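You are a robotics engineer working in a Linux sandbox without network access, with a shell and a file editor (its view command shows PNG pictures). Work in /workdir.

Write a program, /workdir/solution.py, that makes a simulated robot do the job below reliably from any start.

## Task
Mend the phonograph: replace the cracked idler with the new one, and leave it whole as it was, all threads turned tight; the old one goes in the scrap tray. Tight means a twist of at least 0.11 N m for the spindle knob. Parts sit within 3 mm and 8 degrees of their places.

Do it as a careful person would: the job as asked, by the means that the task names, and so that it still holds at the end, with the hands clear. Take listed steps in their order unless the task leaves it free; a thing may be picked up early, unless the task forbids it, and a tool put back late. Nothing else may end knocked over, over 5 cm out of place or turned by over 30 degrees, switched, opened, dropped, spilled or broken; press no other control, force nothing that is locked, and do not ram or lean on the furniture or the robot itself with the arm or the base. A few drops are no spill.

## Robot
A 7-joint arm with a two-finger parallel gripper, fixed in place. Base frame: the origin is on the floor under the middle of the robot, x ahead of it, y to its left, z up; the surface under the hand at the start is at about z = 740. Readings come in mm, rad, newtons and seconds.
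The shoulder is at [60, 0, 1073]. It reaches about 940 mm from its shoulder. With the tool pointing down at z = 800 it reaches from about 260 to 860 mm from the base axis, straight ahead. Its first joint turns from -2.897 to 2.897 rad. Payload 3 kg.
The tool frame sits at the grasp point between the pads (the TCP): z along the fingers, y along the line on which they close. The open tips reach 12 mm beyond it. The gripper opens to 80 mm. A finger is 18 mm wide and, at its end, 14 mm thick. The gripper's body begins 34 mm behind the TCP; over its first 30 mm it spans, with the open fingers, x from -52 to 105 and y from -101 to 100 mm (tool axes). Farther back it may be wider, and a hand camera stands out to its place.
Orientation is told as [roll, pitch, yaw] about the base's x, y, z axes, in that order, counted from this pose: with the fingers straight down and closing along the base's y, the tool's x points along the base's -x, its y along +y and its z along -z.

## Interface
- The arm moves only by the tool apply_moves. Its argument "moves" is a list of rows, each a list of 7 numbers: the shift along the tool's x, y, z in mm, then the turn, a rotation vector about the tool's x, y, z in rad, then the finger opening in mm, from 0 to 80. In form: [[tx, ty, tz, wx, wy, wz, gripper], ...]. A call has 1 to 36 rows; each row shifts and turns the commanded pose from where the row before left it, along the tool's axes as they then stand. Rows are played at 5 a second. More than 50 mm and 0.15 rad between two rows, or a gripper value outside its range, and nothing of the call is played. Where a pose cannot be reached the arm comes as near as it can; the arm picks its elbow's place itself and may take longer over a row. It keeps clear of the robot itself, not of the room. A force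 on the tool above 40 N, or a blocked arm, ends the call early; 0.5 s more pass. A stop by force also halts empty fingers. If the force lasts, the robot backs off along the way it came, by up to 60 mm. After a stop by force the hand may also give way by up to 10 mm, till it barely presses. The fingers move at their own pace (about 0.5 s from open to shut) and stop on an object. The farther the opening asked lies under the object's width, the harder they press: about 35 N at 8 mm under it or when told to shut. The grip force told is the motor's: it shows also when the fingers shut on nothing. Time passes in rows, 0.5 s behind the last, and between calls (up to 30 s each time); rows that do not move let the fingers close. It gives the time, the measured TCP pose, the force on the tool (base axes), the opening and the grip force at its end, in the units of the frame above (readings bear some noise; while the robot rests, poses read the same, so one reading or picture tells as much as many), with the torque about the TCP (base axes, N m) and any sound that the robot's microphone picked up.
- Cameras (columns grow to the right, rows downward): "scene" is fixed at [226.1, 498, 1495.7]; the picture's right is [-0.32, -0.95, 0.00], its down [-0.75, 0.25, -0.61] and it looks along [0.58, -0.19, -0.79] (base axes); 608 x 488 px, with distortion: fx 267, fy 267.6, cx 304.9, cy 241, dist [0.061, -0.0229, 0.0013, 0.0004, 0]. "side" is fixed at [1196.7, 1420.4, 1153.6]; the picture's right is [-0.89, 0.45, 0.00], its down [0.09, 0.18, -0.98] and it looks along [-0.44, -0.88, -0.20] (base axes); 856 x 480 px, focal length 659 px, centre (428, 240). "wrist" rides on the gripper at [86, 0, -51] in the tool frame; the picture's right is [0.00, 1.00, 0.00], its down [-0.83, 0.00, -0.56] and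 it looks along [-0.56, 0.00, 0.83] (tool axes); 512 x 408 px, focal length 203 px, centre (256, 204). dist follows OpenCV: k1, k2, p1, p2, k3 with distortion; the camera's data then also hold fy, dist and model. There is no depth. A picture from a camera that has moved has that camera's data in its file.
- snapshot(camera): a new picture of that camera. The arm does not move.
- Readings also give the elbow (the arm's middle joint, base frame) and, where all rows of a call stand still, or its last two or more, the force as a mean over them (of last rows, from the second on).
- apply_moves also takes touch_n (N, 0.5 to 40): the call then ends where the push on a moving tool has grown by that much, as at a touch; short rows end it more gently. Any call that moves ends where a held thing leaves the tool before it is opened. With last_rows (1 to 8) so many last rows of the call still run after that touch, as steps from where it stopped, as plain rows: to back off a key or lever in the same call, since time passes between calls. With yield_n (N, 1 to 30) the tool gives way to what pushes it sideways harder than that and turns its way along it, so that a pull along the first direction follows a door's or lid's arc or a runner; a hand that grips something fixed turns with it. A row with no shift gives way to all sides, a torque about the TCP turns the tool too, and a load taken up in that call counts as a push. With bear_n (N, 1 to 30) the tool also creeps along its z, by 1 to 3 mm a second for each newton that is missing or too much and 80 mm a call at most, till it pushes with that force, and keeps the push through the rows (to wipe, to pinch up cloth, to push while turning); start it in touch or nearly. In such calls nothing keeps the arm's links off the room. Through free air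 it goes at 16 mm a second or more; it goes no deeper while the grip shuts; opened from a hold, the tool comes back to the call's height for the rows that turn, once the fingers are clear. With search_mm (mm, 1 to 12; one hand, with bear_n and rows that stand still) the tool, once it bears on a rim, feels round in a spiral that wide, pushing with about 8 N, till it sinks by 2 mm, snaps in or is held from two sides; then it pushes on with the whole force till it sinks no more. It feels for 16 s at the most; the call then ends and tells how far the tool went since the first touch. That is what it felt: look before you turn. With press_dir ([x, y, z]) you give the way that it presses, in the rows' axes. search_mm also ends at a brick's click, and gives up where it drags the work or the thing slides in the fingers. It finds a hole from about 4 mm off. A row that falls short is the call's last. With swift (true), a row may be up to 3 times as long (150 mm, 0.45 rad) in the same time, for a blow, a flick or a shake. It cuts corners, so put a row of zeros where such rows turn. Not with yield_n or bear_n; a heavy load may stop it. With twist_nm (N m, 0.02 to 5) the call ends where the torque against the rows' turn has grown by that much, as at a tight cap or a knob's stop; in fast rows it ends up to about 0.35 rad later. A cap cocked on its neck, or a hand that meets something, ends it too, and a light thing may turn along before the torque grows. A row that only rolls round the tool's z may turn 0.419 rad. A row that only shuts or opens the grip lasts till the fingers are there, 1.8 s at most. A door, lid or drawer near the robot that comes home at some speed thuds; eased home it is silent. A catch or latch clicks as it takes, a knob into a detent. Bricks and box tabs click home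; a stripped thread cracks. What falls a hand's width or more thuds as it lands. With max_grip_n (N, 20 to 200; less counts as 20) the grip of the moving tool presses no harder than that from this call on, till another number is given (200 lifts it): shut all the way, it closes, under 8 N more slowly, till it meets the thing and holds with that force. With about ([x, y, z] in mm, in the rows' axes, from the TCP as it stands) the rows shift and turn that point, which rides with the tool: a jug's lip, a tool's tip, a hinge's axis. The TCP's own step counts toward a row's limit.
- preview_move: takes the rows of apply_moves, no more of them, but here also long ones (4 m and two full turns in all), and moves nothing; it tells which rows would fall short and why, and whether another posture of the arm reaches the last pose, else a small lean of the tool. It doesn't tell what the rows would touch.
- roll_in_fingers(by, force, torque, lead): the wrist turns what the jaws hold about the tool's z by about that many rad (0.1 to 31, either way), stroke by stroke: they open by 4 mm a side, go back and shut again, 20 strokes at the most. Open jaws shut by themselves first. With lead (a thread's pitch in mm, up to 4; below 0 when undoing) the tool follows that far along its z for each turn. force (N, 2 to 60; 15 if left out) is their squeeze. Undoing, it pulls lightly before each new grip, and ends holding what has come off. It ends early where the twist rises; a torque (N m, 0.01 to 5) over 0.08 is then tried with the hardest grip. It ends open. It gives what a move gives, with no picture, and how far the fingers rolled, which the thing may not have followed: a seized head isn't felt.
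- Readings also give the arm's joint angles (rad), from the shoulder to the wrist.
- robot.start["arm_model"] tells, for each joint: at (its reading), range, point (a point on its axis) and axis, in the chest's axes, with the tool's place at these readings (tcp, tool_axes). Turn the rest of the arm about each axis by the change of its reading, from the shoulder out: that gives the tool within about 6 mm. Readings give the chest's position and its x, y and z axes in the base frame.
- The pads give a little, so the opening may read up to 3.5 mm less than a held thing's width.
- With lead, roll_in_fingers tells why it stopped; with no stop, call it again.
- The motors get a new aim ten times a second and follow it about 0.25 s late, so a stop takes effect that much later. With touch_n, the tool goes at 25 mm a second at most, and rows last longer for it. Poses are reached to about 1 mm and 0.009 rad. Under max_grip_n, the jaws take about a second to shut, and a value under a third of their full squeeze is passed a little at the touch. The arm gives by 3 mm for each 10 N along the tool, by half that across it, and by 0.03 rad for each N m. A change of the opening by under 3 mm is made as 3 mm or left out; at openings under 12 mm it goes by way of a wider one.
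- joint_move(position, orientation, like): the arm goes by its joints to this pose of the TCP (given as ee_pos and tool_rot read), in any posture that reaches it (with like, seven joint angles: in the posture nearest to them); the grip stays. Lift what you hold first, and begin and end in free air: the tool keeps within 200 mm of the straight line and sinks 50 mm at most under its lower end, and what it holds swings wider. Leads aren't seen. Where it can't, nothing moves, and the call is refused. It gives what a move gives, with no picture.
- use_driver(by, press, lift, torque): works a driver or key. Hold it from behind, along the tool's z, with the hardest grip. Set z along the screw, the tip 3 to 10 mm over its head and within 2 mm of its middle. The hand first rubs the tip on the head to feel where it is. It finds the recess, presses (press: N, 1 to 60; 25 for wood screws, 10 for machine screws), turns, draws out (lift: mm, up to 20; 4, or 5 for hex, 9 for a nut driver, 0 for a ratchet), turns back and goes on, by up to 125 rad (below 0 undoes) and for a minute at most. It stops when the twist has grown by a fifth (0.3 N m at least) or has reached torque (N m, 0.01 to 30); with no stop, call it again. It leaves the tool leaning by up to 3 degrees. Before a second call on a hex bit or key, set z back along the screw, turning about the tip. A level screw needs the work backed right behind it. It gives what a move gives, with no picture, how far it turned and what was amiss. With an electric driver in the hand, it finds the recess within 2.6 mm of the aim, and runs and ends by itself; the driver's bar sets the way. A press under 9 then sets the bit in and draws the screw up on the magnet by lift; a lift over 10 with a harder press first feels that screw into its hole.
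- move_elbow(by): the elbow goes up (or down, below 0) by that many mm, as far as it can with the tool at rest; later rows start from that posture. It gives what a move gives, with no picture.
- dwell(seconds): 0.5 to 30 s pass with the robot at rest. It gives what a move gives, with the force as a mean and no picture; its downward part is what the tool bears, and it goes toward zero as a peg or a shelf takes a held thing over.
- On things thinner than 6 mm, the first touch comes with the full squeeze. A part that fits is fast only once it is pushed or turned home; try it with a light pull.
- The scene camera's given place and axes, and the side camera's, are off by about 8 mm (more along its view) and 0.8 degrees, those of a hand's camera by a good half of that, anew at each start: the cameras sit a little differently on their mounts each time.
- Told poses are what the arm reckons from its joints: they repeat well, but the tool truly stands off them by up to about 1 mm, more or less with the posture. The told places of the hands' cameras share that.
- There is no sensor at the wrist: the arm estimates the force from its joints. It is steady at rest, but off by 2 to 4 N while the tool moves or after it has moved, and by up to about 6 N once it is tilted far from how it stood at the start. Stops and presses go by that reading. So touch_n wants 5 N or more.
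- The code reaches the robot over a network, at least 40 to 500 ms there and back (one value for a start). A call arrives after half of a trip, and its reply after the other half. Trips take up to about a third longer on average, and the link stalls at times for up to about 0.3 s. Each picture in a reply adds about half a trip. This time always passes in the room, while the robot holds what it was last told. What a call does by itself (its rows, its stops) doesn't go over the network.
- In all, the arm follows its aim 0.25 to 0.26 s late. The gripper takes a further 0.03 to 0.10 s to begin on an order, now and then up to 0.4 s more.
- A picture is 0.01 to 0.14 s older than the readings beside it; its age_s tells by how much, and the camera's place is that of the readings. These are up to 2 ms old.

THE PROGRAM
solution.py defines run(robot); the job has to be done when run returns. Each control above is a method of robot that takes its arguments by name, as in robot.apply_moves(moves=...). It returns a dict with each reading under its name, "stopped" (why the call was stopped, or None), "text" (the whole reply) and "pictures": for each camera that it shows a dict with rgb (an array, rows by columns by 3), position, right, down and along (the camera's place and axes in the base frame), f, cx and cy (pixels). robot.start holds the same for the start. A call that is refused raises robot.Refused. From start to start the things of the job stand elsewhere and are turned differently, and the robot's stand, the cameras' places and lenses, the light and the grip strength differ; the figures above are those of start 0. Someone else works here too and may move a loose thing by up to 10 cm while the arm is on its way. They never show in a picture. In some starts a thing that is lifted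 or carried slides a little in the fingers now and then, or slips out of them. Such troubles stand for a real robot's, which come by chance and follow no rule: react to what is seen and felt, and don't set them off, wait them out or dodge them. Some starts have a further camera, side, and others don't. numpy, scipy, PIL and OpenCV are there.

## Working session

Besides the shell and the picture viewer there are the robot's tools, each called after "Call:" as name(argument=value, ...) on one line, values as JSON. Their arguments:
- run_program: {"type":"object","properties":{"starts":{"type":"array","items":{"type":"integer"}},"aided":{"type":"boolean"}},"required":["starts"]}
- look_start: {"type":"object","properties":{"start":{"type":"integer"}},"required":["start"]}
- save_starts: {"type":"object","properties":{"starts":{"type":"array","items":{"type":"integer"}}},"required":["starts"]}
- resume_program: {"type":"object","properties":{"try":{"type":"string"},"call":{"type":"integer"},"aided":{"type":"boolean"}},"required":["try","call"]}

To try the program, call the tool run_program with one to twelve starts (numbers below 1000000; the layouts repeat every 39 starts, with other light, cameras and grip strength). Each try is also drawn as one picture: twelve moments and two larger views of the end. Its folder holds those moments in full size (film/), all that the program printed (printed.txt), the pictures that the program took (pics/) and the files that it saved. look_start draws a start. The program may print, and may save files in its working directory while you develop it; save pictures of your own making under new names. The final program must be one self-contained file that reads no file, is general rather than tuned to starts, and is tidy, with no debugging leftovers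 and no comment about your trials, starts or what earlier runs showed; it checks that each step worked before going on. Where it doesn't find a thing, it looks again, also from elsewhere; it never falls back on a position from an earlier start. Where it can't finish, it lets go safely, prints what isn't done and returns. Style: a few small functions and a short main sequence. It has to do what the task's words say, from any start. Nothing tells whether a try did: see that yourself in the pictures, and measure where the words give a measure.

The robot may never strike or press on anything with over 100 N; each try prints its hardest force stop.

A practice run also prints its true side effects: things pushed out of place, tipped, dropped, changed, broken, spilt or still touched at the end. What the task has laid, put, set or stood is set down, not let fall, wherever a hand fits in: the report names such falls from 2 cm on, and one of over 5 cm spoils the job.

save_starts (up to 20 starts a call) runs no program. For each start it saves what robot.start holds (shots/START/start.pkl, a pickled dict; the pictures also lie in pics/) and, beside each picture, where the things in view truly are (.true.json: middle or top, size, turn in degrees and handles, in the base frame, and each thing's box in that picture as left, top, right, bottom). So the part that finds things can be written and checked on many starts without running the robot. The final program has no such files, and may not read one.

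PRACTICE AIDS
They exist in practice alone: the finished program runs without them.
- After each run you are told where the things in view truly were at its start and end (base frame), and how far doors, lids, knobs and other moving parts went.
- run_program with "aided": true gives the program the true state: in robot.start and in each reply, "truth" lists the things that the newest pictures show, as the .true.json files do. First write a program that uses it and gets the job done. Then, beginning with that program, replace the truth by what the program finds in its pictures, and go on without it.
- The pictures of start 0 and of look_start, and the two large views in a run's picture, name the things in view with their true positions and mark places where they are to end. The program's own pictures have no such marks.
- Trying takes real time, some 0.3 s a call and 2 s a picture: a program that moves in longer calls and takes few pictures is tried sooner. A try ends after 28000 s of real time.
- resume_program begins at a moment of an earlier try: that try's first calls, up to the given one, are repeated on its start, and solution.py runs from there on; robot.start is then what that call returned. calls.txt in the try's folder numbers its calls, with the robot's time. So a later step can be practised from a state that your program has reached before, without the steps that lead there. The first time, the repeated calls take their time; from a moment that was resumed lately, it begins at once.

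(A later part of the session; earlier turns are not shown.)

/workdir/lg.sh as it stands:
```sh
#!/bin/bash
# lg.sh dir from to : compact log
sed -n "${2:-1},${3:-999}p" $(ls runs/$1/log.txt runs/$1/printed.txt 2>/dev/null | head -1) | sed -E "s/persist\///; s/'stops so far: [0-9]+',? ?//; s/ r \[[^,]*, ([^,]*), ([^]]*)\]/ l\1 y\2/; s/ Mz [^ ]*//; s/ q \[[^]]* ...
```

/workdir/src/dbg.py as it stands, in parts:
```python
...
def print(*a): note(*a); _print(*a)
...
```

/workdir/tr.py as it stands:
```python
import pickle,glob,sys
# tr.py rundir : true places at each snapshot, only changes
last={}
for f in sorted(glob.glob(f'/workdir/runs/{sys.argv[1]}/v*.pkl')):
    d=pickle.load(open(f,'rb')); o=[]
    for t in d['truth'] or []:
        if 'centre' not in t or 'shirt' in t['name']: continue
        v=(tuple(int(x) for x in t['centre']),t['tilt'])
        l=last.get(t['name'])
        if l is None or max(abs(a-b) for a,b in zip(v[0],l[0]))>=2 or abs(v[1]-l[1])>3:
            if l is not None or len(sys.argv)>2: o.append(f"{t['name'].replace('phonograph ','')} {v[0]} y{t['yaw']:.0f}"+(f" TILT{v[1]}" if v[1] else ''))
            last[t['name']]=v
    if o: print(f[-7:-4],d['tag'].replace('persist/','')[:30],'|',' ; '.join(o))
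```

Call:
run_program(starts=[56,59,60,61,62,63,64,65,66,67,68,69], aided=true)

```text
start 56: the program ran to its end; ended at 493 s after 260 calls; force stops 0; side effects: none; picture: runs/024_start56/film.png
truly, at the start (base frame, mm): phonograph case middle [708.0, 244.0, 797.0], turned 95.0 degrees; new idler middle [717.0, 435.0, 753.0], turned 90.0 degrees; phonograph platter middle [707.0, 204.0, 814.0], turned 95.0 degrees; spindle knob middle [707.0, 204.0, 844.0], turned 95.0 degrees; scrap tray top [647.0, 555.0, 753.0], turned 90.0 degrees; phonograph leaflet middle [420.0, 186.0, 873.0], turned 90.0 degrees
truly, at the end (base frame, mm): phonograph case middle [706.0, 244.0, 797.0], turned 94.0 degrees; new idler middle [742.0, 248.0, 797.0], turned -172.0 degrees; phonograph platter middle [703.0, 204.0, 814.0], turned 89.0 degrees; spindle knob middle [703.0, 204.0, 844.0], turned -24.0 degrees; cracked idler middle [644.0, 555.0, 757.0], turned -71.0 degrees; scrap tray top [647.0, 555.0, 753.0], turned 90.0 degrees; project board middle [687.0, 225.0, 744.0], turned 90.0 degrees; phonograph leaflet middle [420.0, 186.0, 873.0], turned 90.0 degrees; scrap tray middle [647.0, 555.0, 761.0], turned 90.0 degrees
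the platter does not go on its shaft; trying again
The phonograph is mended.

start 59: the program ran to its end; ended at 442 s after 237 calls; force stops 0; side effects: none; picture: runs/024_start59/film.png
truly, at the start (base frame, mm): phonograph case middle [816.0, 69.0, 797.0], turned 90.0 degrees; new idler middle [817.0, 285.0, 753.0], turned 90.0 degrees; phonograph platter middle [811.0, 29.0, 814.0], turned 90.0 degrees; spindle knob middle [811.0, 29.0, 844.0], turned 90.0 degrees; scrap tray top [747.0, 405.0, 753.0], turned 90.0 degrees; phonograph leaflet middle [522.0, 75.0, 873.0], turned 90.0 degrees
truly, at the end (base frame, mm): phonograph case middle [816.0, 69.0, 797.0], turned 90.0 degrees; new idler middle [853.0, 71.0, 797.0], turned 61.0 degrees; phonograph platter middle [811.0, 29.0, 814.0], turned 90.0 degrees; spindle knob middle [811.0, 29.0, 845.0], turned -43.0 degrees; cracked idler middle [746.0, 405.0, 757.0], turned 125.0 degrees; scrap tray top [747.0, 405.0, 753.0], turned 90.0 degrees; project board middle [787.0, 75.0, 744.0], turned 90.0 degrees; phonograph leaflet middle [522.0, 75.0, 873.0], turned 90.0 degrees; scrap tray middle [747.0, 405.0, 761.0], turned 90.0 degrees; red t-shirt middle [564.0, -186.0, 626.0], its own corners (two of the hem, then the upper outer ends) [[632.0, -184.0, 597.0], [573.0, -188.0, 596.0], [531.0, -88.0, 596.0], [618.0, -260.0, 596.0]], the middle of its top edge [463.0, -176.0, 597.0], 20% lying open
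The phonograph is mended.

start 60: the program ran to its end; ended at 405 s after 231 calls; force stops 0; side effects: none; picture: runs/024_start60/film.png
truly, at the start (base frame, mm): phonograph case middle [693.0, 238.0, 797.0], turned 94.0 degrees; new idler middle [717.0, 435.0, 753.0], turned 90.0 degrees; phonograph platter middle [691.0, 198.0, 814.0], turned 94.0 degrees; spindle knob middle [691.0, 198.0, 844.0], turned 94.0 degrees; scrap tray top [647.0, 555.0, 753.0], turned 90.0 degrees; phonograph leaflet middle [422.0, 225.0, 873.0], turned 90.0 degrees; project board middle [687.0, 225.0, 744.0], turned 90.0 degrees
truly, at the end (base frame, mm): phonograph case middle [693.0, 238.0, 797.0], turned 93.0 degrees; new idler middle [729.0, 242.0, 797.0], turned -161.0 degrees; phonograph platter middle [690.0, 198.0, 814.0], turned 92.0 degrees; spindle knob middle [690.0, 198.0, 844.0], turned -27.0 degrees; cracked idler middle [647.0, 555.0, 757.0], turned -72.0 degrees; scrap tray top [647.0, 555.0, 753.0], turned 90.0 degrees; project board middle [687.0, 225.0, 744.0], turned 90.0 degrees; phonograph leaflet middle [422.0, 225.0, 873.0], turned 90.0 degrees; scrap tray middle [647.0, 555.0, 761.0], turned 90.0 degrees
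The phonograph is mended.

start 61: the program ran to its end; ended at 420 s after 232 calls; force stops 0; side effects: none; picture: runs/024_start61/film.png
truly, at the start (base frame, mm): phonograph case middle [713.0, 192.0, 797.0], turned 92.0 degrees; new idler middle [767.0, 385.0, 753.0], turned 90.0 degrees; phonograph platter middle [710.0, 151.0, 814.0], turned 92.0 degrees; spindle knob middle [710.0, 151.0, 844.0], turned 92.0 degrees; scrap tray top [697.0, 505.0, 753.0], turned 90.0 degrees; phonograph leaflet middle [472.0, 175.0, 873.0], turned 90.0 degrees
truly, at the end (base frame, mm): phonograph case middle [713.0, 191.0, 797.0], turned 92.0 degrees; new idler middle [750.0, 194.0, 797.0], turned 154.0 degrees; phonograph platter middle [710.0, 151.0, 814.0], turned 91.0 degrees; spindle knob middle [710.0, 151.0, 844.0], turned -29.0 degrees; cracked idler middle [697.0, 506.0, 757.0], turned -69.0 degrees; scrap tray top [697.0, 505.0, 753.0], turned 90.0 degrees; project board middle [737.0, 175.0, 744.0], turned 90.0 degrees; phonograph leaflet middle [472.0, 175.0, 873.0], turned 90.0 degrees; scrap tray middle [697.0, 505.0, 761.0], turned 90.0 degrees
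The phonograph is mended.

start 62: the program ran to its end; ended at 387 s after 233 calls; force stops 0; side effects: none; picture: runs/024_start62/film.png
truly, at the start (base frame, mm): phonograph case middle [642.0, 191.0, 797.0], turned 85.0 degrees; new idler middle [667.0, 385.0, 753.0], turned 90.0 degrees; phonograph platter middle [633.0, 152.0, 814.0], turned 85.0 degrees; spindle knob middle [633.0, 152.0, 844.0], turned 85.0 degrees; scrap tray top [597.0, 505.0, 753.0], turned 90.0 degrees; phonograph leaflet middle [372.0, 175.0, 873.0], turned 90.0 degrees; project board middle [637.0, 175.0, 744.0], turned 90.0 degrees
truly, at the end (base frame, mm): phonograph case middle [642.0, 191.0, 797.0], turned 85.0 degrees; new idler middle [678.0, 190.0, 797.0], turned -179.0 degrees; phonograph platter middle [634.0, 151.0, 814.0], turned 87.0 degrees; spindle knob middle [633.0, 152.0, 844.0], turned -32.0 degrees; cracked idler middle [597.0, 506.0, 757.0], turned 39.0 degrees; scrap tray top [597.0, 505.0, 753.0], turned 90.0 degrees; project board middle [637.0, 175.0, 744.0], turned 90.0 degrees; phonograph leaflet middle [372.0, 175.0, 873.0], turned 90.0 degrees; scrap tray middle [597.0, 505.0, 761.0], turned 90.0 degrees
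The phonograph is mended.

start 63: the program ran to its end; ended at 434 s after 228 calls; force stops 0; side effects: none; picture: runs/024_start63/film.png
truly, at the start (base frame, mm): phonograph case middle [664.0, 235.0, 797.0], turned 93.0 degrees; new idler middle [667.0, 435.0, 753.0], turned 90.0 degrees; phonograph platter middle [660.0, 195.0, 814.0], turned 93.0 degrees; spindle knob middle [660.0, 195.0, 844.0], turned 93.0 degrees; scrap tray top [597.0, 555.0, 753.0], turned 90.0 degrees; phonograph leaflet middle [372.0, 225.0, 873.0], turned 90.0 degrees; project board middle [637.0, 225.0, 744.0], turned 90.0 degrees
truly, at the end (base frame, mm): phonograph case middle [663.0, 235.0, 797.0], turned 92.0 degrees; new idler middle [700.0, 238.0, 797.0], turned -179.0 degrees; phonograph platter middle [660.0, 195.0, 814.0], turned 90.0 degrees; spindle knob middle [660.0, 195.0, 844.0], turned -25.0 degrees; cracked idler middle [596.0, 554.0, 757.0], turned 110.0 degrees; scrap tray top [597.0, 555.0, 753.0], turned 90.0 degrees; project board middle [637.0, 225.0, 744.0], turned 90.0 degrees; phonograph leaflet middle [372.0, 225.0, 873.0], turned 90.0 degrees; scrap tray middle [597.0, 555.0, 761.0], turned 90.0 degrees
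The phonograph is mended.

start 64: the program ran to its end; ended at 405 s after 233 calls; force stops 0; side effects: none; picture: runs/024_start64/film.png
truly, at the start (base frame, mm): phonograph case middle [658.0, 182.0, 797.0], turned 89.0 degrees; new idler middle [667.0, 385.0, 753.0], turned 90.0 degrees; phonograph platter middle [652.0, 142.0, 814.0], turned 89.0 degrees; spindle knob middle [652.0, 142.0, 844.0], turned 89.0 degrees; scrap tray top [597.0, 505.0, 753.0], turned 90.0 degrees; phonograph leaflet middle [372.0, 175.0, 873.0], turned 90.0 degrees; project board middle [637.0, 175.0, 744.0], turned 90.0 degrees
truly, at the end (base frame, mm): phonograph case middle [658.0, 182.0, 797.0], turned 89.0 degrees; new idler middle [695.0, 183.0, 797.0], turned -179.0 degrees; phonograph platter middle [653.0, 141.0, 814.0], turned 85.0 degrees; spindle knob middle [653.0, 142.0, 844.0], turned -32.0 degrees; cracked idler middle [597.0, 504.0, 757.0], turned -139.0 degrees; scrap tray top [597.0, 505.0, 753.0], turned 90.0 degrees; project board middle [637.0, 175.0, 744.0], turned 90.0 degrees; phonograph leaflet middle [372.0, 175.0, 873.0], turned 90.0 degrees; scrap tray middle [597.0, 505.0, 761.0], turned 90.0 degrees
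The phonograph is mended.

start 65: the program ran to its end; ended at 457 s after 259 calls; force stops 0; side effects: none; picture: runs/024_start65/film.png
truly, at the start (base frame, mm): phonograph case middle [662.0, 139.0, 797.0], turned 86.0 degrees; new idler middle [667.0, 335.0, 753.0], turned 90.0 degrees; phonograph platter middle [655.0, 99.0, 814.0], turned 86.0 degrees; spindle knob middle [655.0, 99.0, 844.0], turned 86.0 degrees; scrap tray top [597.0, 455.0, 753.0], turned 90.0 degrees; phonograph leaflet middle [372.0, 125.0, 873.0], turned 90.0 degrees; scrap tray middle [597.0, 455.0, 761.0], turned 90.0 degrees
truly, at the end (base frame, mm): phonograph case middle [662.0, 139.0, 797.0], turned 86.0 degrees; new idler middle [698.0, 138.0, 797.0], turned -178.0 degrees; phonograph platter middle [655.0, 99.0, 814.0], turned 82.0 degrees; spindle knob middle [654.0, 99.0, 844.0], turned -31.0 degrees; cracked idler middle [597.0, 456.0, 757.0], turned 108.0 degrees; scrap tray top [597.0, 455.0, 753.0], turned 90.0 degrees; project board middle [637.0, 125.0, 744.0], turned 90.0 degrees; phonograph leaflet middle [372.0, 125.0, 873.0], turned 90.0 degrees; scrap tray middle [597.0, 455.0, 761.0], turned 90.0 degrees
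the platter slipped out of the fingers; trying again
The phonograph is mended.

start 66: the program ran to its end; ended at 437 s after 239 calls; force stops 0; side effects: none; picture: runs/024_start66/film.png
truly, at the start (base frame, mm): phonograph case middle [737.0, 175.0, 797.0], turned 90.0 degrees; new idler middle [767.0, 385.0, 753.0], turned 90.0 degrees; phonograph platter middle [732.0, 135.0, 814.0], turned 90.0 degrees; spindle knob middle [732.0, 135.0, 844.0], turned 90.0 degrees; scrap tray top [697.0, 505.0, 753.0], turned 90.0 degrees; phonograph leaflet middle [472.0, 175.0, 873.0], turned 90.0 degrees
truly, at the end (base frame, mm): phonograph case middle [737.0, 175.0, 797.0], turned 90.0 degrees; new idler middle [773.0, 177.0, 797.0], turned 43.0 degrees; phonograph platter middle [731.0, 136.0, 814.0], turned 89.0 degrees; spindle knob middle [731.0, 135.0, 844.0], turned -32.0 degrees; cracked idler middle [695.0, 505.0, 757.0], turned -71.0 degrees; scrap tray top [697.0, 505.0, 753.0], turned 90.0 degrees; project board middle [737.0, 175.0, 744.0], turned 90.0 degrees; phonograph leaflet middle [472.0, 175.0, 873.0], turned 90.0 degrees; scrap tray middle [697.0, 505.0, 761.0], turned 90.0 degrees
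The phonograph is mended.

start 67: the program ran to its end; ended at 378 s after 228 calls; force stops 1, the hardest at 40 N; side effects: none; picture: runs/024_start67/film.png
truly, at the start (base frame, mm): phonograph case middle [679.0, 141.0, 797.0], turned 97.0 degrees; new idler middle [717.0, 335.0, 753.0], turned 90.0 degrees; phonograph platter middle [679.0, 101.0, 814.0], turned 97.0 degrees; spindle knob middle [679.0, 101.0, 844.0], turned 97.0 degrees; scrap tray top [647.0, 455.0, 753.0], turned 90.0 degrees; phonograph leaflet middle [422.0, 125.0, 873.0], turned 90.0 degrees; project board middle [687.0, 125.0, 744.0], turned 90.0 degrees
truly, at the end (base frame, mm): phonograph case middle [679.0, 141.0, 797.0], turned 97.0 degrees; new idler middle [715.0, 147.0, 797.0], turned 176.0 degrees; phonograph platter middle [679.0, 101.0, 814.0], turned 97.0 degrees; spindle knob middle [679.0, 101.0, 845.0], turned -37.0 degrees; cracked idler middle [646.0, 456.0, 757.0], turned 51.0 degrees; scrap tray top [647.0, 455.0, 753.0], turned 90.0 degrees; project board middle [687.0, 125.0, 744.0], turned 90.0 degrees; phonograph leaflet middle [422.0, 125.0, 873.0], turned 90.0 degrees; scrap tray middle [647.0, 455.0, 761.0], turned 90.0 degrees
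The phonograph is mended.

start 68: the program ran to its end; ended at 421 s after 234 calls; force stops 0; side effects: none; picture: runs/024_start68/film.png
truly, at the start (base frame, mm): phonograph case middle [683.0, 182.0, 797.0], turned 92.0 degrees; new idler middle [717.0, 385.0, 753.0], turned 90.0 degrees; phonograph platter middle [679.0, 142.0, 814.0], turned 92.0 degrees; spindle knob middle [679.0, 142.0, 844.0], turned 92.0 degrees; scrap tray top [647.0, 505.0, 753.0], turned 90.0 degrees; phonograph leaflet middle [422.0, 175.0, 873.0], turned 90.0 degrees
truly, at the end (base frame, mm): phonograph case middle [683.0, 182.0, 797.0], turned 92.0 degrees; new idler middle [720.0, 186.0, 797.0], turned 176.0 degrees; phonograph platter middle [680.0, 142.0, 814.0], turned 92.0 degrees; spindle knob middle [679.0, 142.0, 844.0], turned -40.0 degrees; cracked idler middle [646.0, 506.0, 757.0], turned 115.0 degrees; scrap tray top [647.0, 505.0, 753.0], turned 90.0 degrees; project board middle [687.0, 175.0, 744.0], turned 90.0 degrees; phonograph leaflet middle [422.0, 175.0, 873.0], turned 90.0 degrees; scrap tray middle [647.0, 505.0, 761.0], turned 90.0 degrees
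The phonograph is mended.

start 69: the program ran to its end; ended at 478 s after 230 calls; force stops 0; side effects: none; picture: runs/024_start69/film.png
truly, at the start (base frame, mm): phonograph case middle [687.0, 125.0, 797.0], turned 90.0 degrees; new idler middle [717.0, 335.0, 753.0], turned 90.0 degrees; phonograph platter middle [682.0, 85.0, 814.0], turned 90.0 degrees; spindle knob middle [682.0, 85.0, 844.0], turned 90.0 degrees; scrap tray top [647.0, 455.0, 753.0], turned 90.0 degrees; phonograph leaflet middle [422.0, 125.0, 873.0], turned 90.0 degrees; project board middle [687.0, 125.0, 744.0], turned 90.0 degrees
truly, at the end (base frame, mm): phonograph case middle [687.0, 125.0, 797.0], turned 90.0 degrees; new idler middle [723.0, 127.0, 797.0], turned 172.0 degrees; phonograph platter middle [681.0, 85.0, 814.0], turned 89.0 degrees; spindle knob middle [681.0, 85.0, 844.0], turned -33.0 degrees; cracked idler middle [648.0, 454.0, 757.0], turned -133.0 degrees; scrap tray top [647.0, 455.0, 753.0], turned 90.0 degrees; project board middle [687.0, 125.0, 744.0], turned 90.0 degrees; phonograph leaflet middle [422.0, 125.0, 873.0], turned 90.0 degrees; scrap tray middle [647.0, 455.0, 761.0], turned 90.0 degrees; red t-shirt middle [464.0, -136.0, 626.0], its own corners (two of the hem, then the upper outer ends) [[532.0, -134.0, 597.0], [473.0, -138.0, 596.0], [431.0, -38.0, 596.0], [518.0, -211.0, 596.0]], the middle of its top edge [363.0, -126.0, 597.0], 20% lying open
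The phonograph is mended.
```

```bash
cd /workdir; n=$(grep -n "does not go" runs/024_start56/log.txt | cut -d: -f1); ./lg.sh 024_start56 $((n-20)) $((n+30)) 230; python tr.py 024_start56 | tail -8; echo; n=$(grep -n "slipped" runs/024_start65/log.txt | cut -d: -f1); ./lg.sh 024_start65 $((n-8)) $((n+22)) 200;  python tr.py 024_start65
```

```text
151 confirm/inspect/look snapshot
152 pass_over/rise/move t 285.2 p [741.0,248.7,867.8] e [-0.6,-0.4,-1.3] l0.0 y0.307 F [0.7,0.1,-0.1] w 23.9 0.1 el 1239 
153 travel/pass_over/move t 288.2 p [635.7,-39.5,868.5] e [0.5,1.0,-0.6] l0.001 y0.309 F [0.7,-0.3,0.1] w 47.9 0.0 el 1335 
154 travel/lower/move t 290.1 p [635.3,-40.8,823.2] e [0.1,-0.3,0.1] l0.001 y0.309 F [-0.1,0.5,0.7] w 47.9 0.0 el 1315 
155 approach/inspect/look snapshot
156 travel/pass_over/move t 291.7 p [621.5,-96.3,823.2] e [0.7,-0.3,0.1] l-0.002 y0.412 F [1.7,0.3,0.8] w 47.9 0.1 el 1318 
157 approach/inspect/look snapshot
158 grip/lower/move t 293.1 p [621.8,-96.3,815.2] e [0.4,-0.1,0.1] l0.0 y0.41 F [1.3,0.2,1.4] w 47.9 0.0 el 1313 
159 grip/lower/feel t 294.6 p [621.4,-96.3,804.5] e [0.0,-0.1,-0.6] l0.0 y0.41 F [1.3,-0.2,1.8] w 47.9 0.1 el 1309 
160 grip/lower/feel t 296.1 p [621.0,-96.4,792.9] e [-0.4,-0.2,-0.2] l0.002 y0.41 F [0.7,1.0,1.6] w 47.9 0.2 el 1302 
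161 grip/grip/stay t 297.2 p [621.0,-96.5,793.1] e [-0.4,-0.3,0.0] l0.002 y0.408 F [0.75,0.87,1.88] w 36.7 32.5 el 1302 
162 take/lift/pull t 298.4 p [621.5,-96.4,808.8] e [0.1,-0.2,-0.3] l0.001 y0.41 F [0.5,0.1,-2.9] w 35.9 29.6 el 1310 
163 pass_over/rise/move t 301.2 p [621.4,-95.8,902.2] e [0.0,0.4,-0.3] l0.001 y0.41 F [0.9,-0.7,-2.7] w 35.9 30.4 el 1350 
164 travel/pass_over/move t 304.7 p [703.0,205.1,901.5] e [-0.1,0.1,-1.0] l-0.004 y0.311 F [1.1,-0.2,-2.3] w 35.9 30.1 el 1293 
165 travel/lower/feel t 306.0 p [702.9,204.8,896.1] e [-0.2,-0.2,0.0] l-0.004 y0.311 F [1.1,0.4,-1.9] w 35.9 30.4 el 1291 
166 slip_on/lower/feel t 310.9 p [704.0,204.5,844.4] e [0.9,-0.5,13.3] l-0.004 y0.311 F [1.5,-0.2,-2.0] w 35.9 30.0 el 1267 ['TOUCH']
167 slip_on/lower/feel t 312.1 p [704.0,204.4,844.4] e [0.9,-0.6,13.3] l-0.002 y0.311 F [1.7,-0.3,-2.4] w 35.9 29.7 el 1267 ['TOUCH']
168 slip_on/search/stay {'bear_n': 10,'search_mm': 4} t 318.3 p [703.3,203.7,843.3] e [0.2,-1.3,-1.1] l-0.014 y0.314 F [0.76,-0.44,5.24] w 35.9 29.7 el 1269 ['the tool went since the first touch: [-0.6,-0.8,-0.8]','it sank and bea
169 slip_on/lower/feel t 319.9 p [703.4,203.8,843.3] e [0.1,0.1,12.2] l-0.014 y0.314 F [-0.9,-0.5,4.3] w 35.9 29.9 el 1269 ['TOUCH']
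170 slip_on/lower/feel t 321.2 p [703.5,203.8,843.2] e [0.2,0.1,12.1] l-0.014 y0.314 F [1.5,-0.9,-0.8] w 35.9 29.7 el 1269 ['TOUCH']
the platter does not go on its shaft; trying again
171 pass_over/rise/move t 323.3 p [702.9,203.7,904.5] e [-0.4,0.0,-0.6] l-0.014 y0.314 F [1.6,-0.6,-2.8] w 35.9 29.6 el 1295 
172 set_down/pass_over/move t 326.2 p [634.4,-40.8,904.6] e [-0.8,-0.3,-0.5] l-0.003 y0.311 F [0.7,0.7,-2.2] w 35.9 29.7 el 1349 
173 set_down/lower/move t 327.8 p [636.0,-40.8,805.2] e [0.8,-0.3,-0.1] l-0.003 y0.309 F [1.9,-0.4,-2.0] w 35.9 30.0 el 1306 
174 set_down/lower/feel t 329.5 p [634.5,-40.2,799.2] e [-0.7,0.3,15.1] l-0.003 y0.309 F [2.2,0.4,-1.8] w 35.9 30.1 el 1302 ['TOUCH']
175 set_down/lower/feel t 330.6 p [634.5,-40.2,799.3] e [-0.7,0.3,15.2] l-0.003 y0.309 F [2.6,0.8,-1.1] w 35.9 29.9 el 1302 ['TOUCH']
176 release/grip/stay t 331.8 p [634.6,-40.2,799.3] e [-0.6,0.3,0.0] l-0.003 y0.309 F [2.19,0.58,0.93] w 47.9 0.1 el 1302 
177 let_go/rise/move t 333.2 p [634.2,-40.7,918.4] e [-1.0,-0.2,0.3] l-0.003 y0.309 F [1.6,-1.4,0.3] w 47.9 0.0 el 1353 
178 let_go/move t 334.1 p [634.3,-40.5,918.1] e [-0.9,0.0,0.0] l-0.004 y0.311 F [1.6,-1.4,0.1] w 47.9 0.1 el 1353 
179 travel/pass_over/move t 336.1 p [703.8,205.4,917.5] e [0.7,0.4,-0.6] l0.003 y0.307 F [1.0,-0.6,0.3] w 47.9 0.0 el 1296 
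180 lookouts/look snapshot
181 travel/pass_over/move t 339.0 p [635.4,-40.6,869.1] e [0.2,-0.1,-0.0] l-0.002 y0.309 F [1.5,-0.5,0.2] w 47.9 0.1 el 1334 
182 travel/lower/move t 340.1 p [635.1,-40.7,822.6] e [-0.1,-0.2,-0.5] l0.0 y0.307 F [1.4,-0.5,0.8] w 47.9 0.1 el 1315 
183 approach/inspect/look snapshot
184 grip/lower/move t 341.5 p [635.0,-39.4,814.7] e [0.9,0.4,-0.4] l0.0 y0.307 F [1.5,-0.8,0.2] w 47.9 0.0 el 1311 
185 grip/lower/feel t 342.8 p [633.4,-39.8,805.6] e [-0.7,0.0,0.5] l0.0 y0.307 F [0.8,0.2,1.3] w 47.9 0.1 el 1306 
186 grip/lower/feel t 344.3 p [634.1,-39.7,792.9] e [0.0,0.1,-0.2] l0.0 y0.307 F [0.8,0.2,0.8] w 47.9 0.0 el 1300 
187 grip/grip/stay t 345.9 p [633.9,-39.9,792.8] e [-0.2,-0.1,-0.3] l0.0 y0.307 F [0.42,0.15,1.51] w 35.9 32.4 el 1300 
188 take/lift/pull t 347.1 p [633.7,-39.5,808.1] e [-0.4,0.3,-1.0] l0.002 y0.307 F [2.0,0.0,-3.9] w 35.9 31.9 el 1308 
189 pass_over/rise/move t 349.9 p [634.1,-40.7,901.8] e [0.0,-0.9,-0.7] l0.0 y0.307 F [2.7,0.3,-2.6] w 35.9 32.4 el 1348 
190 travel/pass_over/move t 352.8 p [703.8,204.5,902.4] e [-0.0,-0.2,-0.1] l0.002 y0.307 F [1.7,-0.6,-2.0] w 35.9 32.1 el 1291 
191 travel/lower/feel t 354.1 p [704.3,204.7,896.0] e [0.5,0.0,-0.1] l0.002 y0.307 F [0.7,-1.6,-0.9] w 35.9 31.7 el 1290 
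192 slip_on/lower/feel t 359.5 p [703.7,204.9,836.7] e [-0.1,0.2,5.6] l0.002 y0.307 F [1.2,0.0,-1.0] w 35.9 32.5 el 1264 ['TOUCH']
193 release/grip/stay t 360.6 p [703.8,205.0,836.9] e [-0.0,0.3,0.2] l0.002 y0.307 F [1.14,0.08,0.31] w 48.1 0.0 el 1264 
194 confirm/rise/move t 361.6 p [703.4,204.8,871.2] e [-0.4,0.1,-0.5] l0.002 y0.307 F [1.6,0.4,-0.9] w 48.1 0.1 el 1279 
195 confirm/inspect/look snapshot
196 travel/pass_over/move t 364.4 p [730.4,39.8,868.1] e [0.2,0.3,-1.1] l-0.005 y1.009 F [1.5,1.0,1.0] w 37.0 0.0 el 1280 
197 travel/lower/move t 365.7 p [730.9,39.3,811.6] e [0.7,-0.2,-0.6] l-0.003 y1.013 F [1.7,-0.6,0.5] w 37.0 0.0 el 1252 
198 travel/lower/feel t 367.4 p [729.2,39.7,794.8] e [-1.0,0.2,0.2] l-0.003 y1.013 F [0.8,0.8,1.0] w 37.0 0.1 el 1244 
199 approach/inspect/look snapshot
200 grip/lower/feel t 369.7 p [730.7,40.3,777.0] e [0.5,0.3,0.4] l-0.003 y1.013 F [1.8,-0.4,0.6] w 37.0 0.0 el 1233 
110 scrap/look | cracked idler (645, 557, 876) y-72 TILT9
115 scrap/look | cracked idler (644, 555, 757) y-71
134 put_on/confirm/inspect/look | new idler (743, 248, 797) y-171
151 press_on/confirm/inspect/look | idler cap (744, 249, 808) y91
155 put_on/take/approach/inspect/l | platter (622, -98, 770) y91
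180 lookouts/look | platter (635, -41, 770) y90
195 put_on/confirm/inspect/look | platter (705, 204, 814) y90
213 screw_on/confirm/inspect/look | spindle knob (705, 204, 850) y-137

153 travel/lower/move t 265.7 p [695.6,-172.2,824.8] e [0.5,-0.5,0.2] l0.0 y0.17 F [0.1,-1.9,0.5] w 47.9 0.0 el 1271 
154 approach/inspect/look snapshot
155 grip/lower/move t 266.8 p [694.1,-171.9,816.7] e [0.2,-0.3,0.1] l0.0 y0.17 F [0.1,-1.3,0.3] w 47.9 0.2 el 1267 
156 grip/lower/feel t 268.3 p [693.7,-171.2,806.7] e [-0.2,0.4,0.1] l0.002 y0.17 F [0.9,0.5,1.0] w 47.9 0.0 el 1262 
157 grip/lower/feel t 269.8 p [694.1,-171.8,794.1] e [0.2,-0.2,-0.5] l0.0 y0.17 F [0.7,-0.4,0.4] w 47.9 0.1 el 1256 
158 grip/grip/stay t 270.8 p [693.9,-171.9,794.2] e [0.0,-0.3,-0.4] l0.0 y0.168 F [0.4,-0.31,0.59] w 36.0 24.0 el 1256 
159 take/lift/pull t 271.9 p [693.8,-171.7,810.0] e [-0.1,-0.1,-0.6] l0.002 y0.17 F [1.3,-0.6,-4.1] w 36.0 24.6 el 1264 
160 pass_over/rise/move t 273.2 p [694.4,-171.9,844.5] e [0.5,-0.3,-59.4] l0.0 y0.17 F [0.6,-1.4,-0.8] w 0.0 17.0 el 1282 ['the held thing left the tool; the commanded pose is now the measured one']
the platter slipped out of the fingers; trying again
161 let_go/rise/move t 274.2 p [694.3,-171.8,919.3] e [-0.1,0.1,-0.3] l0.0 y0.17 F [1.2,-1.2,-2.3] w 0.0 16.6 el 1312 
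162 let_go/move t 275.1 p [694.5,-171.9,919.6] e [0.1,0.0,0.0] l0.0 y0.17 F [0.8,-1.2,-1.5] w 0.0 16.6 el 1312 
163 travel/pass_over/move t 277.2 p [654.4,99.8,920.2] e [-0.1,0.4,0.6] l0.0 y0.164 F [1.9,-2.1,0.3] w 0.0 16.8 el 1342 
164 lookouts/look snapshot
165 travel/pass_over/move t 278.8 p [654.5,100.0,919.9] e [0.1,0.2,0.3] l0.0 y0.166 F [1.6,-1.4,-0.9] w 0.0 16.9 el 1341 
166 <genexpr>/lookouts/look snapshot
167 travel/pass_over/move t 284.9 p [654.5,99.9,919.3] e [0.1,0.1,-0.3] l0.002 y-2.969 F [1.0,-0.6,-1.0] w 0.0 16.8 el 1335 
168 travel/pass_over/raise_elbow {'by': 100} t 286.1 p [654.8,100.7,919.9] e [0.4,0.9,0.4] l0.003 y-2.972 F [0.3,-1.6,0.0] w 0.0 17.1 el 1340 
169 <genexpr>/lookouts/look snapshot
170 travel/pass_over/move t 292.0 p [637.5,125.9,919.3] e [-0.1,0.1,-0.3] l-0.004 y0.208 F [1.1,-1.3,-0.4] w 0.0 16.9 el 1346 
171 travel/pass_over/raise_elbow {'by': 100} t 293.0 p [637.4,126.2,919.7] e [-0.2,0.4,0.2] l-0.003 y0.211 F [1.1,-0.9,-0.4] w 0.0 16.9 el 1346 
172 <genexpr>/lookouts/look snapshot
173 travel/pass_over/move t 299.0 p [638.4,125.9,919.4] e [0.8,0.1,-0.2] l0.002 y-2.925 F [0.9,-1.8,0.0] w 0.0 17.5 el 1345 
174 travel/pass_over/raise_elbow {'by': 100} t 300.0 p [638.4,125.8,919.4] e [0.6,-0.0,-0.1] l0.0 y-2.931 F [0.8,-1.8,0.1] w 0.0 16.8 el 1345 
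175 <genexpr>/lookouts/look snapshot
176 travel/pass_over/move t 306.6 p [636.7,-134.4,918.9] e [-0.9,-0.2,-0.7] l0.0 y-0.234 F [-0.2,-0.2,0.3] w 0.0 16.7 el 1343 
177 travel/pass_over/raise_elbow {'by': 100} t 307.6 p [636.6,-134.3,919.0] e [-0.7,-0.0,-0.4] l0.0 y-0.23 F [-0.2,-0.2,0.2] w 0.0 16.5 el 1345 
178 <genexpr>/lookouts/look snapshot
179 travel/pass_over/move t 309.6 p [693.1,-171.8,824.0] e [-1.4,-0.1,-0.6] l0.003 y0.164 F [0.5,-1.4,-0.6] w 47.9 0.2 el 1270 
180 approach/inspect/look snapshot
181 grip/lower/move t 310.8 p [694.5,-172.2,816.5] e [-0.2,-0.0,-0.1] l0.002 y0.162 F [-0.7,-0.9,0.1] w 47.9 0.0 el 1266 
182 grip/lower/feel t 312.1 p [694.5,-172.3,807.1] e [-0.2,-0.1,0.5] l0.0 y0.162 F [0.1,-1.2,0.0] w 47.9 0.1 el 1260 
078 put_aside/take/approach/inspec | spindle knob (630, -67, 757) y-4
092 put_aside/take/approach/inspec | platter (695, -171, 770) y81
104 scrap/take/approach/inspect/lo | idler cap (703, 56, 794) y85
112 scrap/look | cracked idler (595, 455, 863) y114 TILT1
117 scrap/look | cracked idler (597, 456, 757) y108
134 put_on/confirm/inspect/look | new idler (698, 138, 797) y-178
150 press_on/confirm/inspect/look | idler cap (699, 139, 808) y85
195 put_on/confirm/inspect/look | platter (655, 99, 814) y82
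212 screw_on/confirm/inspect/look | spindle knob (654, 99, 850) y-147
```

```bash
cd /workdir && grep -n "passed its limit" -B4 -A4 runs/024_start67/log.txt | cut -c1-400; grep -h "tighten" runs/024_start*/log.txt | sed -E 's/.*el [0-9]+ //' | cut -c1-250 | sed -E 's/[0-9]+\.[0-9]+/N/g' | sort | uniq -c; grep -h "tighten" runs/024_start59/log.txt runs/024_start67/log.txt runs/024_start60/log.txt| cut -c1-500;  grep -h "screw_on/touch_top/feel" runs/024_start*/log.txt | sed -E 's/.* p (\[[^]]*\]).*/\1/' | tr '\n' ' ';  echo; grep -h "survey/touch_top/feel" runs/024_start*/log.txt | sed -E 's/.* p (\[[^]]*\]).*/\1/' | tr '\n' ' '
```

```text
141-141 persist/press_on/slip_on/travel/pass_over/move  t 225.4 p [715.3, 147.3, 872.3] e [-0.1, -0.0, 0.4] r [0.004, 0.001, 0.164] F [0.5, -0.5, 1.2] Mz 0.03 w 14.1 28.5 q [0.06, 0.08] el 1284 
142-142 persist/press_on/slip_on/travel/lower/feel {'touch_n': 6.0} t 227.9 p [715.1, 147.2, 828.7] e [-0.3, -0.1, -0.4] r [0.002, -0.005, 0.164] F [0.3, -0.7, 2.1] Mz 0.06 w 14.1 29.4 q [0.06, 0.09] el 1265 
143-143 persist/press_on/slip_on/lower/feel {'touch_n': 6.0} t 230.0 p [715.7, 147.6, 817.0] e [0.3, 0.3, 6.6] r [0.002, -0.005, 0.164] F [0.1, -0.2, 2.8] Mz -0.1 w 14.1 28.8 q [0.06, 0.09] el 1259 ['stopped in row 8: TOUCH']
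144-144 persist/press_on/press/feel {'touch_n': 18} t 232.7 p [715.8, 147.7, 816.8] e [0.4, 0.4, 27.8] r [0.002, -0.005, 0.164] F [0.3, -0.3, 4.4] Mz -0.17 w 14.1 29.2 q [0.06, 0.09] el 1258 ['stopped in row 11: TOUCH']
145:145 persist/press_on/press/feel {'touch_n': 29} t 235.7 p [715.8, 147.7, 814.4] e [0.4, 0.4, 25.6] r [0.002, -0.005, 0.164] F [0.2, -0.4, 3.5] Mz -0.11 w 14.1 28.3 q [0.06, 0.09] el 1257 ['heard: snap', 'stops so far: 1, the hardest at 40 N', 'stopped in row 13: the force on the tool passed its limit at 40 N (the readings are from after the stop); the commanded pose is now the measured one']
146-146 persist/press_on/release/grip/stay  t 236.8 p [715.7, 147.7, 814.4] e [-0.1, 0.0, 0.0] r [0.002, -0.005, 0.164] F [0.42, -0.37, 2.3] Mz -0.12 w 24.2 0.0 q [0.06, 0.09] el 1257 ['stops so far: 1, the hardest at 40 N']
147-147 persist/press_on/confirm/rise/move  t 237.6 p [715.4, 147.7, 849.3] e [-0.4, 0.0, -0.1] r [0.002, -0.007, 0.164] F [0.3, 0.1, 1.1] Mz -0.13 w 24.2 0.2 q [0.06, 0.09] el 1275 ['stops so far: 1, the hardest at 40 N']
148-148 persist/press_on/confirm/inspect/look snapshot
149-149 take/approach/travel/pass_over/rise/move  t 239.1 p [715.9, 147.9, 870.7] e [0.2, 0.2, -0.2] r [0.002, -0.005, 0.164] F [-0.1, -0.9, 0.6] Mz -0.09 w 24.2 0.1 q [0.06, 0.09] el 1284 ['stops so far: 1, the hardest at 40 N']
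     11 ['fingers rolled: N', 'strokes: 2', 'stopped: the twist at the wrist rose to the torque asked for']
      1 ['stops so far: 1, the hardest at 40 N', 'fingers rolled: N', 'strokes: 2', 'stopped: the twist at the wrist rose to the torque asked for']
231 persist/screw_on/<genexpr>/tighten {'by': 6.0, 'torque': 0.2, 'lead': 1.0, 'force': 30} t 434.8 p [811.7, 29.4, 853.1] e [0.2, -0.1, -0.1] r [0.002, -0.002, 0.544] F [-0.34, 0.67, -1.28] Mz 0.2 w 42.4 0.0 q [-0.09, -0.55] el 1204 ['fingers rolled: 0.035', 'strokes: 2', 'stopped: the twist at the wrist rose to the torque asked for']
222 persist/screw_on/<genexpr>/tighten {'by': 6.0, 'torque': 0.2, 'lead': 1.0, 'force': 30} t 372.1 p [679.1, 101.8, 853.1] e [0.0, 0.3, -0.3] r [0.002, 0.0, 0.66] F [1.38, 0.28, 0.29] Mz -0.01 w 42.4 0.0 q [0.09, -0.45] el 1302 ['stops so far: 1, the hardest at 40 N', 'fingers rolled: 0.035', 'strokes: 2', 'stopped: the twist at the wrist rose to the torque asked for']
225 persist/screw_on/<genexpr>/tighten {'by': 6.0, 'torque': 0.2, 'lead': 1.0, 'force': 30} t 398.5 p [690.3, 197.4, 852.7] e [-0.1, -0.4, -0.2] r [0.0, 0.0, 0.845] F [-0.93, 0.16, 0.84] Mz -0.05 w 42.6 0.2 q [0.09, -0.49] el 1283 ['fingers rolled: 0.035', 'strokes: 2', 'stopped: the twist at the wrist rose to the torque asked for']
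[703.4, 206.2, 864.0] [811.8, 29.4, 865.0] [690.1, 197.1, 864.5] [709.8, 150.7, 864.6] [634.3, 151.3, 864.6] [659.8, 195.6, 864.8] [653.1, 140.6, 865.0] [655.0, 98.4, 864.9] [732.2, 135.4, 864.9] [679.1, 101.9, 864.9] [680.0, 142.4, 865.5] [682.0, 85.8, 865.2] 
[704.6, 205.1, 863.5] [812.2, 28.5, 864.9] [690.8, 197.2, 864.8] [709.8, 151.1, 864.7] [633.8, 152.3, 864.7] [659.5, 195.5, 864.7] [653.4, 140.0, 865.2] [655.1, 99.0, 865.0] [732.3, 134.3, 864.9] [679.1, 100.7, 865.1] [680.2, 141.8, 865.5] [683.0, 85.0, 865.1] 
```

```bash
cd /workdir && for s in 56 59 60 61 62 63 64 65 66 67 68 69; do echo -n "$s: "; grep "screw_on/turn_knob/roll" runs/024_start$s/log.txt | sed -E 's/.* Mz ([-0-9.]*) w ([0-9.]*) ([0-9.]*) .*/\1 \2 \3/' | awk '$2<30{printf "%s(%s) ", $1,$3} $2>=30{printf "[%s] ", $1} END {print ""}'; done; grep -h "heard" runs/02[2-4]*/log.txt | sed -E "s/^[0-9]+ ([^ ]*) .*(heard: [a-z, ]*).*/\1 \2/" | sort | uniq -c; tail -22 runs/024_start60/log.txt | cut -c1-230; tail -12 runs/024_start60/calls.txt | cut -c1-200
```

```text
56: [-0.07] -0.01(32.1) [0.02] 0.2(18.1) [-0.05] 0.22(18.6) [0.08] 0.14(18.1) [0.04] 0.18(18.2) [-0.04] -0.08(18.2) [0.02] 0.16(18.8) 
59: [0.06] 0.12(29.8) [0.08] -0.01(17.4) [0.11] 0.06(17.5) [0.19] 0.2(18.2) [0.23] -0.05(17.5) [0.13] 0.07(17.7) [0.06] 0.2(16.9) 
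60: [-0.19] -0.02(24.0) [0.0] -0.06(18.2) [0.04] -0.06(19.1) [0.12] -0.09(18.5) [-0.04] 0.0(18.2) [-0.11] -0.13(18.4) [0.0] 0.03(17.7) 
61: [0.13] 0.08(41.7) [-0.04] 0.14(20.5) [0.17] 0.08(17.1) [0.0] -0.03(20.2) [0.04] -0.05(20.3) [-0.12] 0.1(20.6) [0.04] 0.32(17.0) 
62: [0.15] 0.21(38.9) [0.1] 0.1(18.6) [0.14] 0.0(18.2) [0.15] 0.03(17.9) [-0.07] 0.08(18.6) [0.06] 0.23(18.5) [0.12] 0.29(17.0) 
63: [0.27] 0.01(27.6) [0.06] 0.06(17.8) [0.08] 0.1(16.9) [0.15] 0.2(16.7) [0.07] 0.07(17.4) [0.09] 0.18(18.5) [0.19] 0.14(15.3) 
64: [-0.08] -0.09(30.5) [-0.08] -0.02(18.4) [0.08] 0.03(17.7) [-0.08] -0.1(17.2) [-0.08] 0.03(17.8) [-0.03] -0.14(17.7) [-0.07] -0.02(15.0) 
65: [0.01] -0.01(23.9) [-0.11] -0.08(18.4) [-0.04] -0.03(18.3) [-0.02] -0.1(18.8) [-0.15] 0.04(19.2) [-0.03] -0.02(19.2) [-0.16] 0.02(17.2) 
66: [0.03] -0.05(28.8) [-0.02] 0.02(19.5) [-0.01] -0.03(17.5) [0.05] 0.06(19.1) [-0.04] 0.04(18.0) [-0.07] -0.03(17.2) [-0.04] 0.0(14.8) 
67: [-0.18] -0.11(29.0) [-0.05] -0.08(17.6) [-0.09] -0.08(17.5) [-0.03] -0.09(17.1) [-0.12] -0.07(19.1) [-0.11] -0.18(19.5) [-0.04] -0.11(17.2) 
68: [-0.05] -0.08(43.0) [-0.2] -0.25(16.8) [-0.03] -0.12(20.9) [-0.11] 0.02(20.1) [-0.03] -0.07(16.8) [-0.23] -0.11(21.3) [-0.18] 0.04(20.5) 
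69: [0.0] 0.03(34.2) [-0.03] -0.08(19.6) [-0.06] 0.12(19.6) [0.04] 0.09(19.4) [0.08] -0.15(19.8) [-0.09] -0.01(19.5) [-0.04] 0.36(19.7) 
     27 persist/press_on/press/feel heard: snap
     27 persist/put_aside/take/lift/pull heard: pop
211 persist/screw_on/turn_knob/roll  t 363.5 p [690.8, 197.5, 854.8] e [0.4, -0.1, -0.2] r [0.004, 0.002, -1.703] F [1.7, -0.4, 0.4] Mz 0.0 w 27.2 18.2 q [-0.4, 1.8] el 1276 
212 persist/screw_on/turn_knob/grip/stay  t 364.5 p [690.8, 197.5, 854.9] e [0.4, -0.1, -0.1] r [0.004, 0.002, -1.701] F [2.47, -0.52, 0.33] Mz -0.01 w 37.0 0.1 q [-0.39, 1.8] el 1277 
213 persist/screw_on/turn_knob/roll  t 367.9 p [690.1, 197.6, 854.2] e [-0.4, 0.0, -0.7] r [0.004, 0.002, -2.374] F [-1.8, 2.2, -1.1] Mz -0.11 w 37.0 0.0 q [0.63, -3.27] el 1264 
214 persist/screw_on/turn_knob/move  t 368.8 p [690.0, 197.6, 855.2] e [-0.3, -0.0, 0.1] r [0.002, 0.002, -2.384] F [-1.5, 2.2, -0.7] Mz -0.25 w 37.0 0.1 q [0.63, -3.26] el 1264 
215 persist/screw_on/turn_knob/grip/stay  t 370.0 p [690.2, 197.2, 855.2] e [-0.0, -0.4, 0.0] r [0.002, 0.002, -2.384] F [-1.27, 1.63, -0.65] Mz -0.25 w 27.2 19.2 q [0.63, -3.27] el 1264 
216 persist/screw_on/turn_knob/roll  t 373.4 p [690.6, 197.1, 854.5] e [0.4, -0.5, 0.2] r [0.002, 0.002, -1.705] F [-1.4, -1.0, 3.1] Mz -0.13 w 27.2 18.4 q [-0.39, 1.8] el 1277 
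217 persist/screw_on/turn_knob/grip/stay  t 374.3 p [690.4, 197.0, 853.4] e [0.2, -0.6, -0.9] r [0.002, 0.002, -1.698] F [-0.64, -1.27, 0.47] Mz 0.09 w 37.0 0.0 q [-0.39, 1.8] el 1277 
218 persist/screw_on/turn_knob/roll  t 377.7 p [690.1, 197.5, 853.4] e [-0.2, 0.1, -0.6] r [0.002, 0.002, -2.372] F [2.2, 0.2, -1.3] Mz 0.0 w 37.0 0.1 q [0.63, -3.27] el 1262 
219 persist/screw_on/turn_knob/move  t 378.6 p [690.0, 197.6, 853.4] e [-0.3, -0.0, -0.9] r [0.0, 0.002, -2.381] F [1.9, 0.4, -1.6] Mz -0.01 w 37.0 0.1 q [0.63, -3.27] el 1262 
220 persist/screw_on/turn_knob/grip/stay  t 379.8 p [690.2, 197.3, 853.4] e [-0.0, -0.3, -0.6] r [0.0, 0.002, -2.381] F [2.14, 0.43, -1.6] Mz -0.13 w 27.4 18.7 q [0.63, -3.27] el 1262 
221 persist/screw_on/turn_knob/roll  t 383.4 p [690.4, 197.5, 852.8] e [0.2, -0.1, -0.3] r [-0.002, 0.0, -1.702] F [-0.8, 0.2, 0.4] Mz 0.03 w 26.9 17.7 q [-0.39, 1.8] el 1275 
222 persist/screw_on/grip/stay  t 384.4 p [690.5, 197.5, 852.9] e [0.3, -0.1, -0.2] r [0.0, 0.0, -1.702] F [0.16, 1.39, 0.18] Mz -0.02 w 36.7 0.1 q [-0.39, 1.8] el 1275 
223 persist/screw_on/roll  t 386.4 p [690.5, 198.6, 852.1] e [0.3, 1.0, -1.0] r [0.002, 0.002, 1.009] F [0.5, 1.5, 0.3] Mz -0.05 w 36.7 0.2 q [0.12, -0.64] el 1282 
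224 persist/screw_on/move  t 387.3 p [690.6, 198.1, 852.1] e [0.3, 0.5, -1.2] r [0.002, 0.002, 0.998] F [0.1, 1.9, 0.6] Mz 0.05 w 36.7 0.2 q [0.12, -0.63] el 1282 
225 persist/screw_on/<genexpr>/tighten {'by': 6.0, 'torque': 0.2, 'lead': 1.0, 'force': 30} t 398.5 p [690.3, 197.4, 852.7] e [-0.1, -0.4, -0.2] r [0.0, 0.0, 0.845] F [-0.93, 0.16, 0.84] Mz -0.05 w 42.6 0.2 q [0.09, -0.49] el 1283
226 persist/screw_on/rise/move  t 399.3 p [690.0, 197.0, 878.1] e [-0.3, -0.4, -0.2] r [0.0, 0.002, 0.845] F [-0.1, 0.3, 0.2] Mz -0.31 w 42.6 0.0 q [0.1, -0.5] el 1293 
227 persist/screw_on/touch_top/move  t 400.7 p [690.2, 197.2, 875.2] e [-0.1, -0.4, 0.4] r [0.0, 0.0, 0.845] F [0.9, 0.0, 1.1] Mz -0.15 w 0.0 18.7 q [0.1, -0.49] el 1293 
228 persist/screw_on/touch_top/feel {'touch_n': 6.0} t 402.6 p [690.1, 197.1, 864.5] e [-0.2, -0.4, 14.7] r [0.0, 0.002, 0.845] F [-1.7, 0.1, 0.5] Mz 0.01 w 0.0 18.7 q [0.1, -0.49] el 1287 ['stopped in row 6: TOUCH']
229 persist/screw_on/touch_top/rise/move  t 403.4 p [690.0, 197.3, 874.3] e [-0.3, -0.2, -0.2] r [0.0, 0.002, 0.845] F [-0.6, 0.6, -1.3] Mz -0.09 w 0.0 19.0 q [0.1, -0.49] el 1292 
230 let_go/rise/move  t 404.2 p [690.1, 197.1, 918.9] e [-0.1, -0.3, -0.5] r [0.0, 0.0, 0.845] F [1.3, 0.1, -2.5] Mz 0.04 w 0.0 19.4 q [0.11, -0.5] el 1309 
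231 let_go/move  t 405.1 p [690.6, 197.3, 919.6] e [0.4, -0.1, 0.2] r [0.0, 0.0, 0.845] F [1.1, 0.2, -1.7] Mz -0.04 w 0.0 18.3 q [0.11, -0.5] el 1309 
The phonograph is mended.
220 379.8 s apply_moves
221 383.4 s apply_moves
222 384.4 s apply_moves
223 386.4 s apply_moves
224 387.3 s apply_moves
225 398.5 s roll_in_fingers
226 399.3 s apply_moves
227 400.7 s apply_moves
228 402.6 s apply_moves
229 403.4 s apply_moves
230 404.2 s apply_moves
231 405.1 s apply_moves
```

```bash
cd /workdir && grep -h "tighten" runs/02[34]_start*/log.txt runs/019*/printed.txt | sed -E "s/.*(fingers rolled: [-0-9.]*).*(strokes: [0-9]*).*/\1 \2/" | sort | uniq -c; grep -n "unscrew/turn_knob" runs/024_start60/log.txt | head -6 | cut -c1-200; cat > solution.py <<'E'
import numpy as np
def run(robot):
    def rd(n=6,g=0):
        v=[robot.apply_moves(moves=[[0,0,0,0,0,0,g]]) for _ in range(n)]
        m=[x['moment'][2] for x in v]
        return round(float(np.mean(m)),3),round(float(np.std(m)),3),v[-1]['tool_rot'][2],v[-1]['finger_force']
    print('open',rd(10,40))
    print('shut',rd(10))
    for i in range(16):
        r=robot.apply_moves(moves=[[0,0,0,0,0,-0.008 if i<10 else -0.03,0]])
        print(i,r['moment'][2],rd(),r['stopped'],[l for l in r['text'].split('\n') if 'heard' in l])
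    print('open',rd(10,40))
E
```

```text
      1 fingers rolled: 0.0 strokes: 2
      5 fingers rolled: 0.017 strokes: 2
     20 fingers rolled: 0.035 strokes: 2
29:29 put_aside/take/unscrew/turn_knob/grip/stay  t 47.5 p [691.2, 197.2, 875.0] e [0.1, -0.1, 0.4] r [0.0, 0.0, -1.7] F [-1.53, 0.78, 0.75] Mz -0.01 w 37.0 0.1 q [-0.39, 1.81] el 1285 
30:30 persist/put_aside/take/unscrew/turn_knob/roll  t 48.3 p [691.2, 197.2, 875.0] e [0.1, -0.1, 0.3] r [0.0, 0.0, -1.7] F [-1.6, 0.8, 0.6] Mz -0.02 w 37.0 0.0 q [-0.39, 1.81] el 1285 
31:31 put_aside/take/unscrew/turn_knob/lower/feel {'touch_n': 6.0} t 50.2 p [691.3, 197.5, 852.9] e [0.2, 0.1, -0.5] r [0.0, 0.0, -1.7] F [0.2, 0.9, -0.6] Mz -0.15 w 37.0 0.1 q [-0.38, 1.8] el 1276 
32:32 persist/put_aside/take/unscrew/turn_knob/move  t 51.0 p [691.3, 197.4, 853.0] e [0.2, -0.0, -0.4] r [0.0, 0.0, -1.691] F [-0.1, 0.6, -0.9] Mz 0.13 w 37.0 0.1 q [-0.38, 1.8] el 1276 
33:33 put_aside/take/unscrew/turn_knob/grip/stay  t 52.0 p [690.8, 197.5, 853.0] e [-0.4, 0.1, -0.3] r [0.0, 0.0, -1.691] F [-1.34, 0.43, -0.73] Mz 0.14 w 26.9 24.8 q [-0.38, 1.8] el 1276 
34:34 persist/put_aside/take/unscrew/turn_knob/roll  t 56.2 p [690.6, 197.7, 853.7] e [-0.6, 0.3, -0.5] r [0.004, 0.002, -2.375] F [1.5, -1.0, -2.4] Mz -0.11 w 26.9 24.1 q [0.66, -3.25] el 1261 
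```

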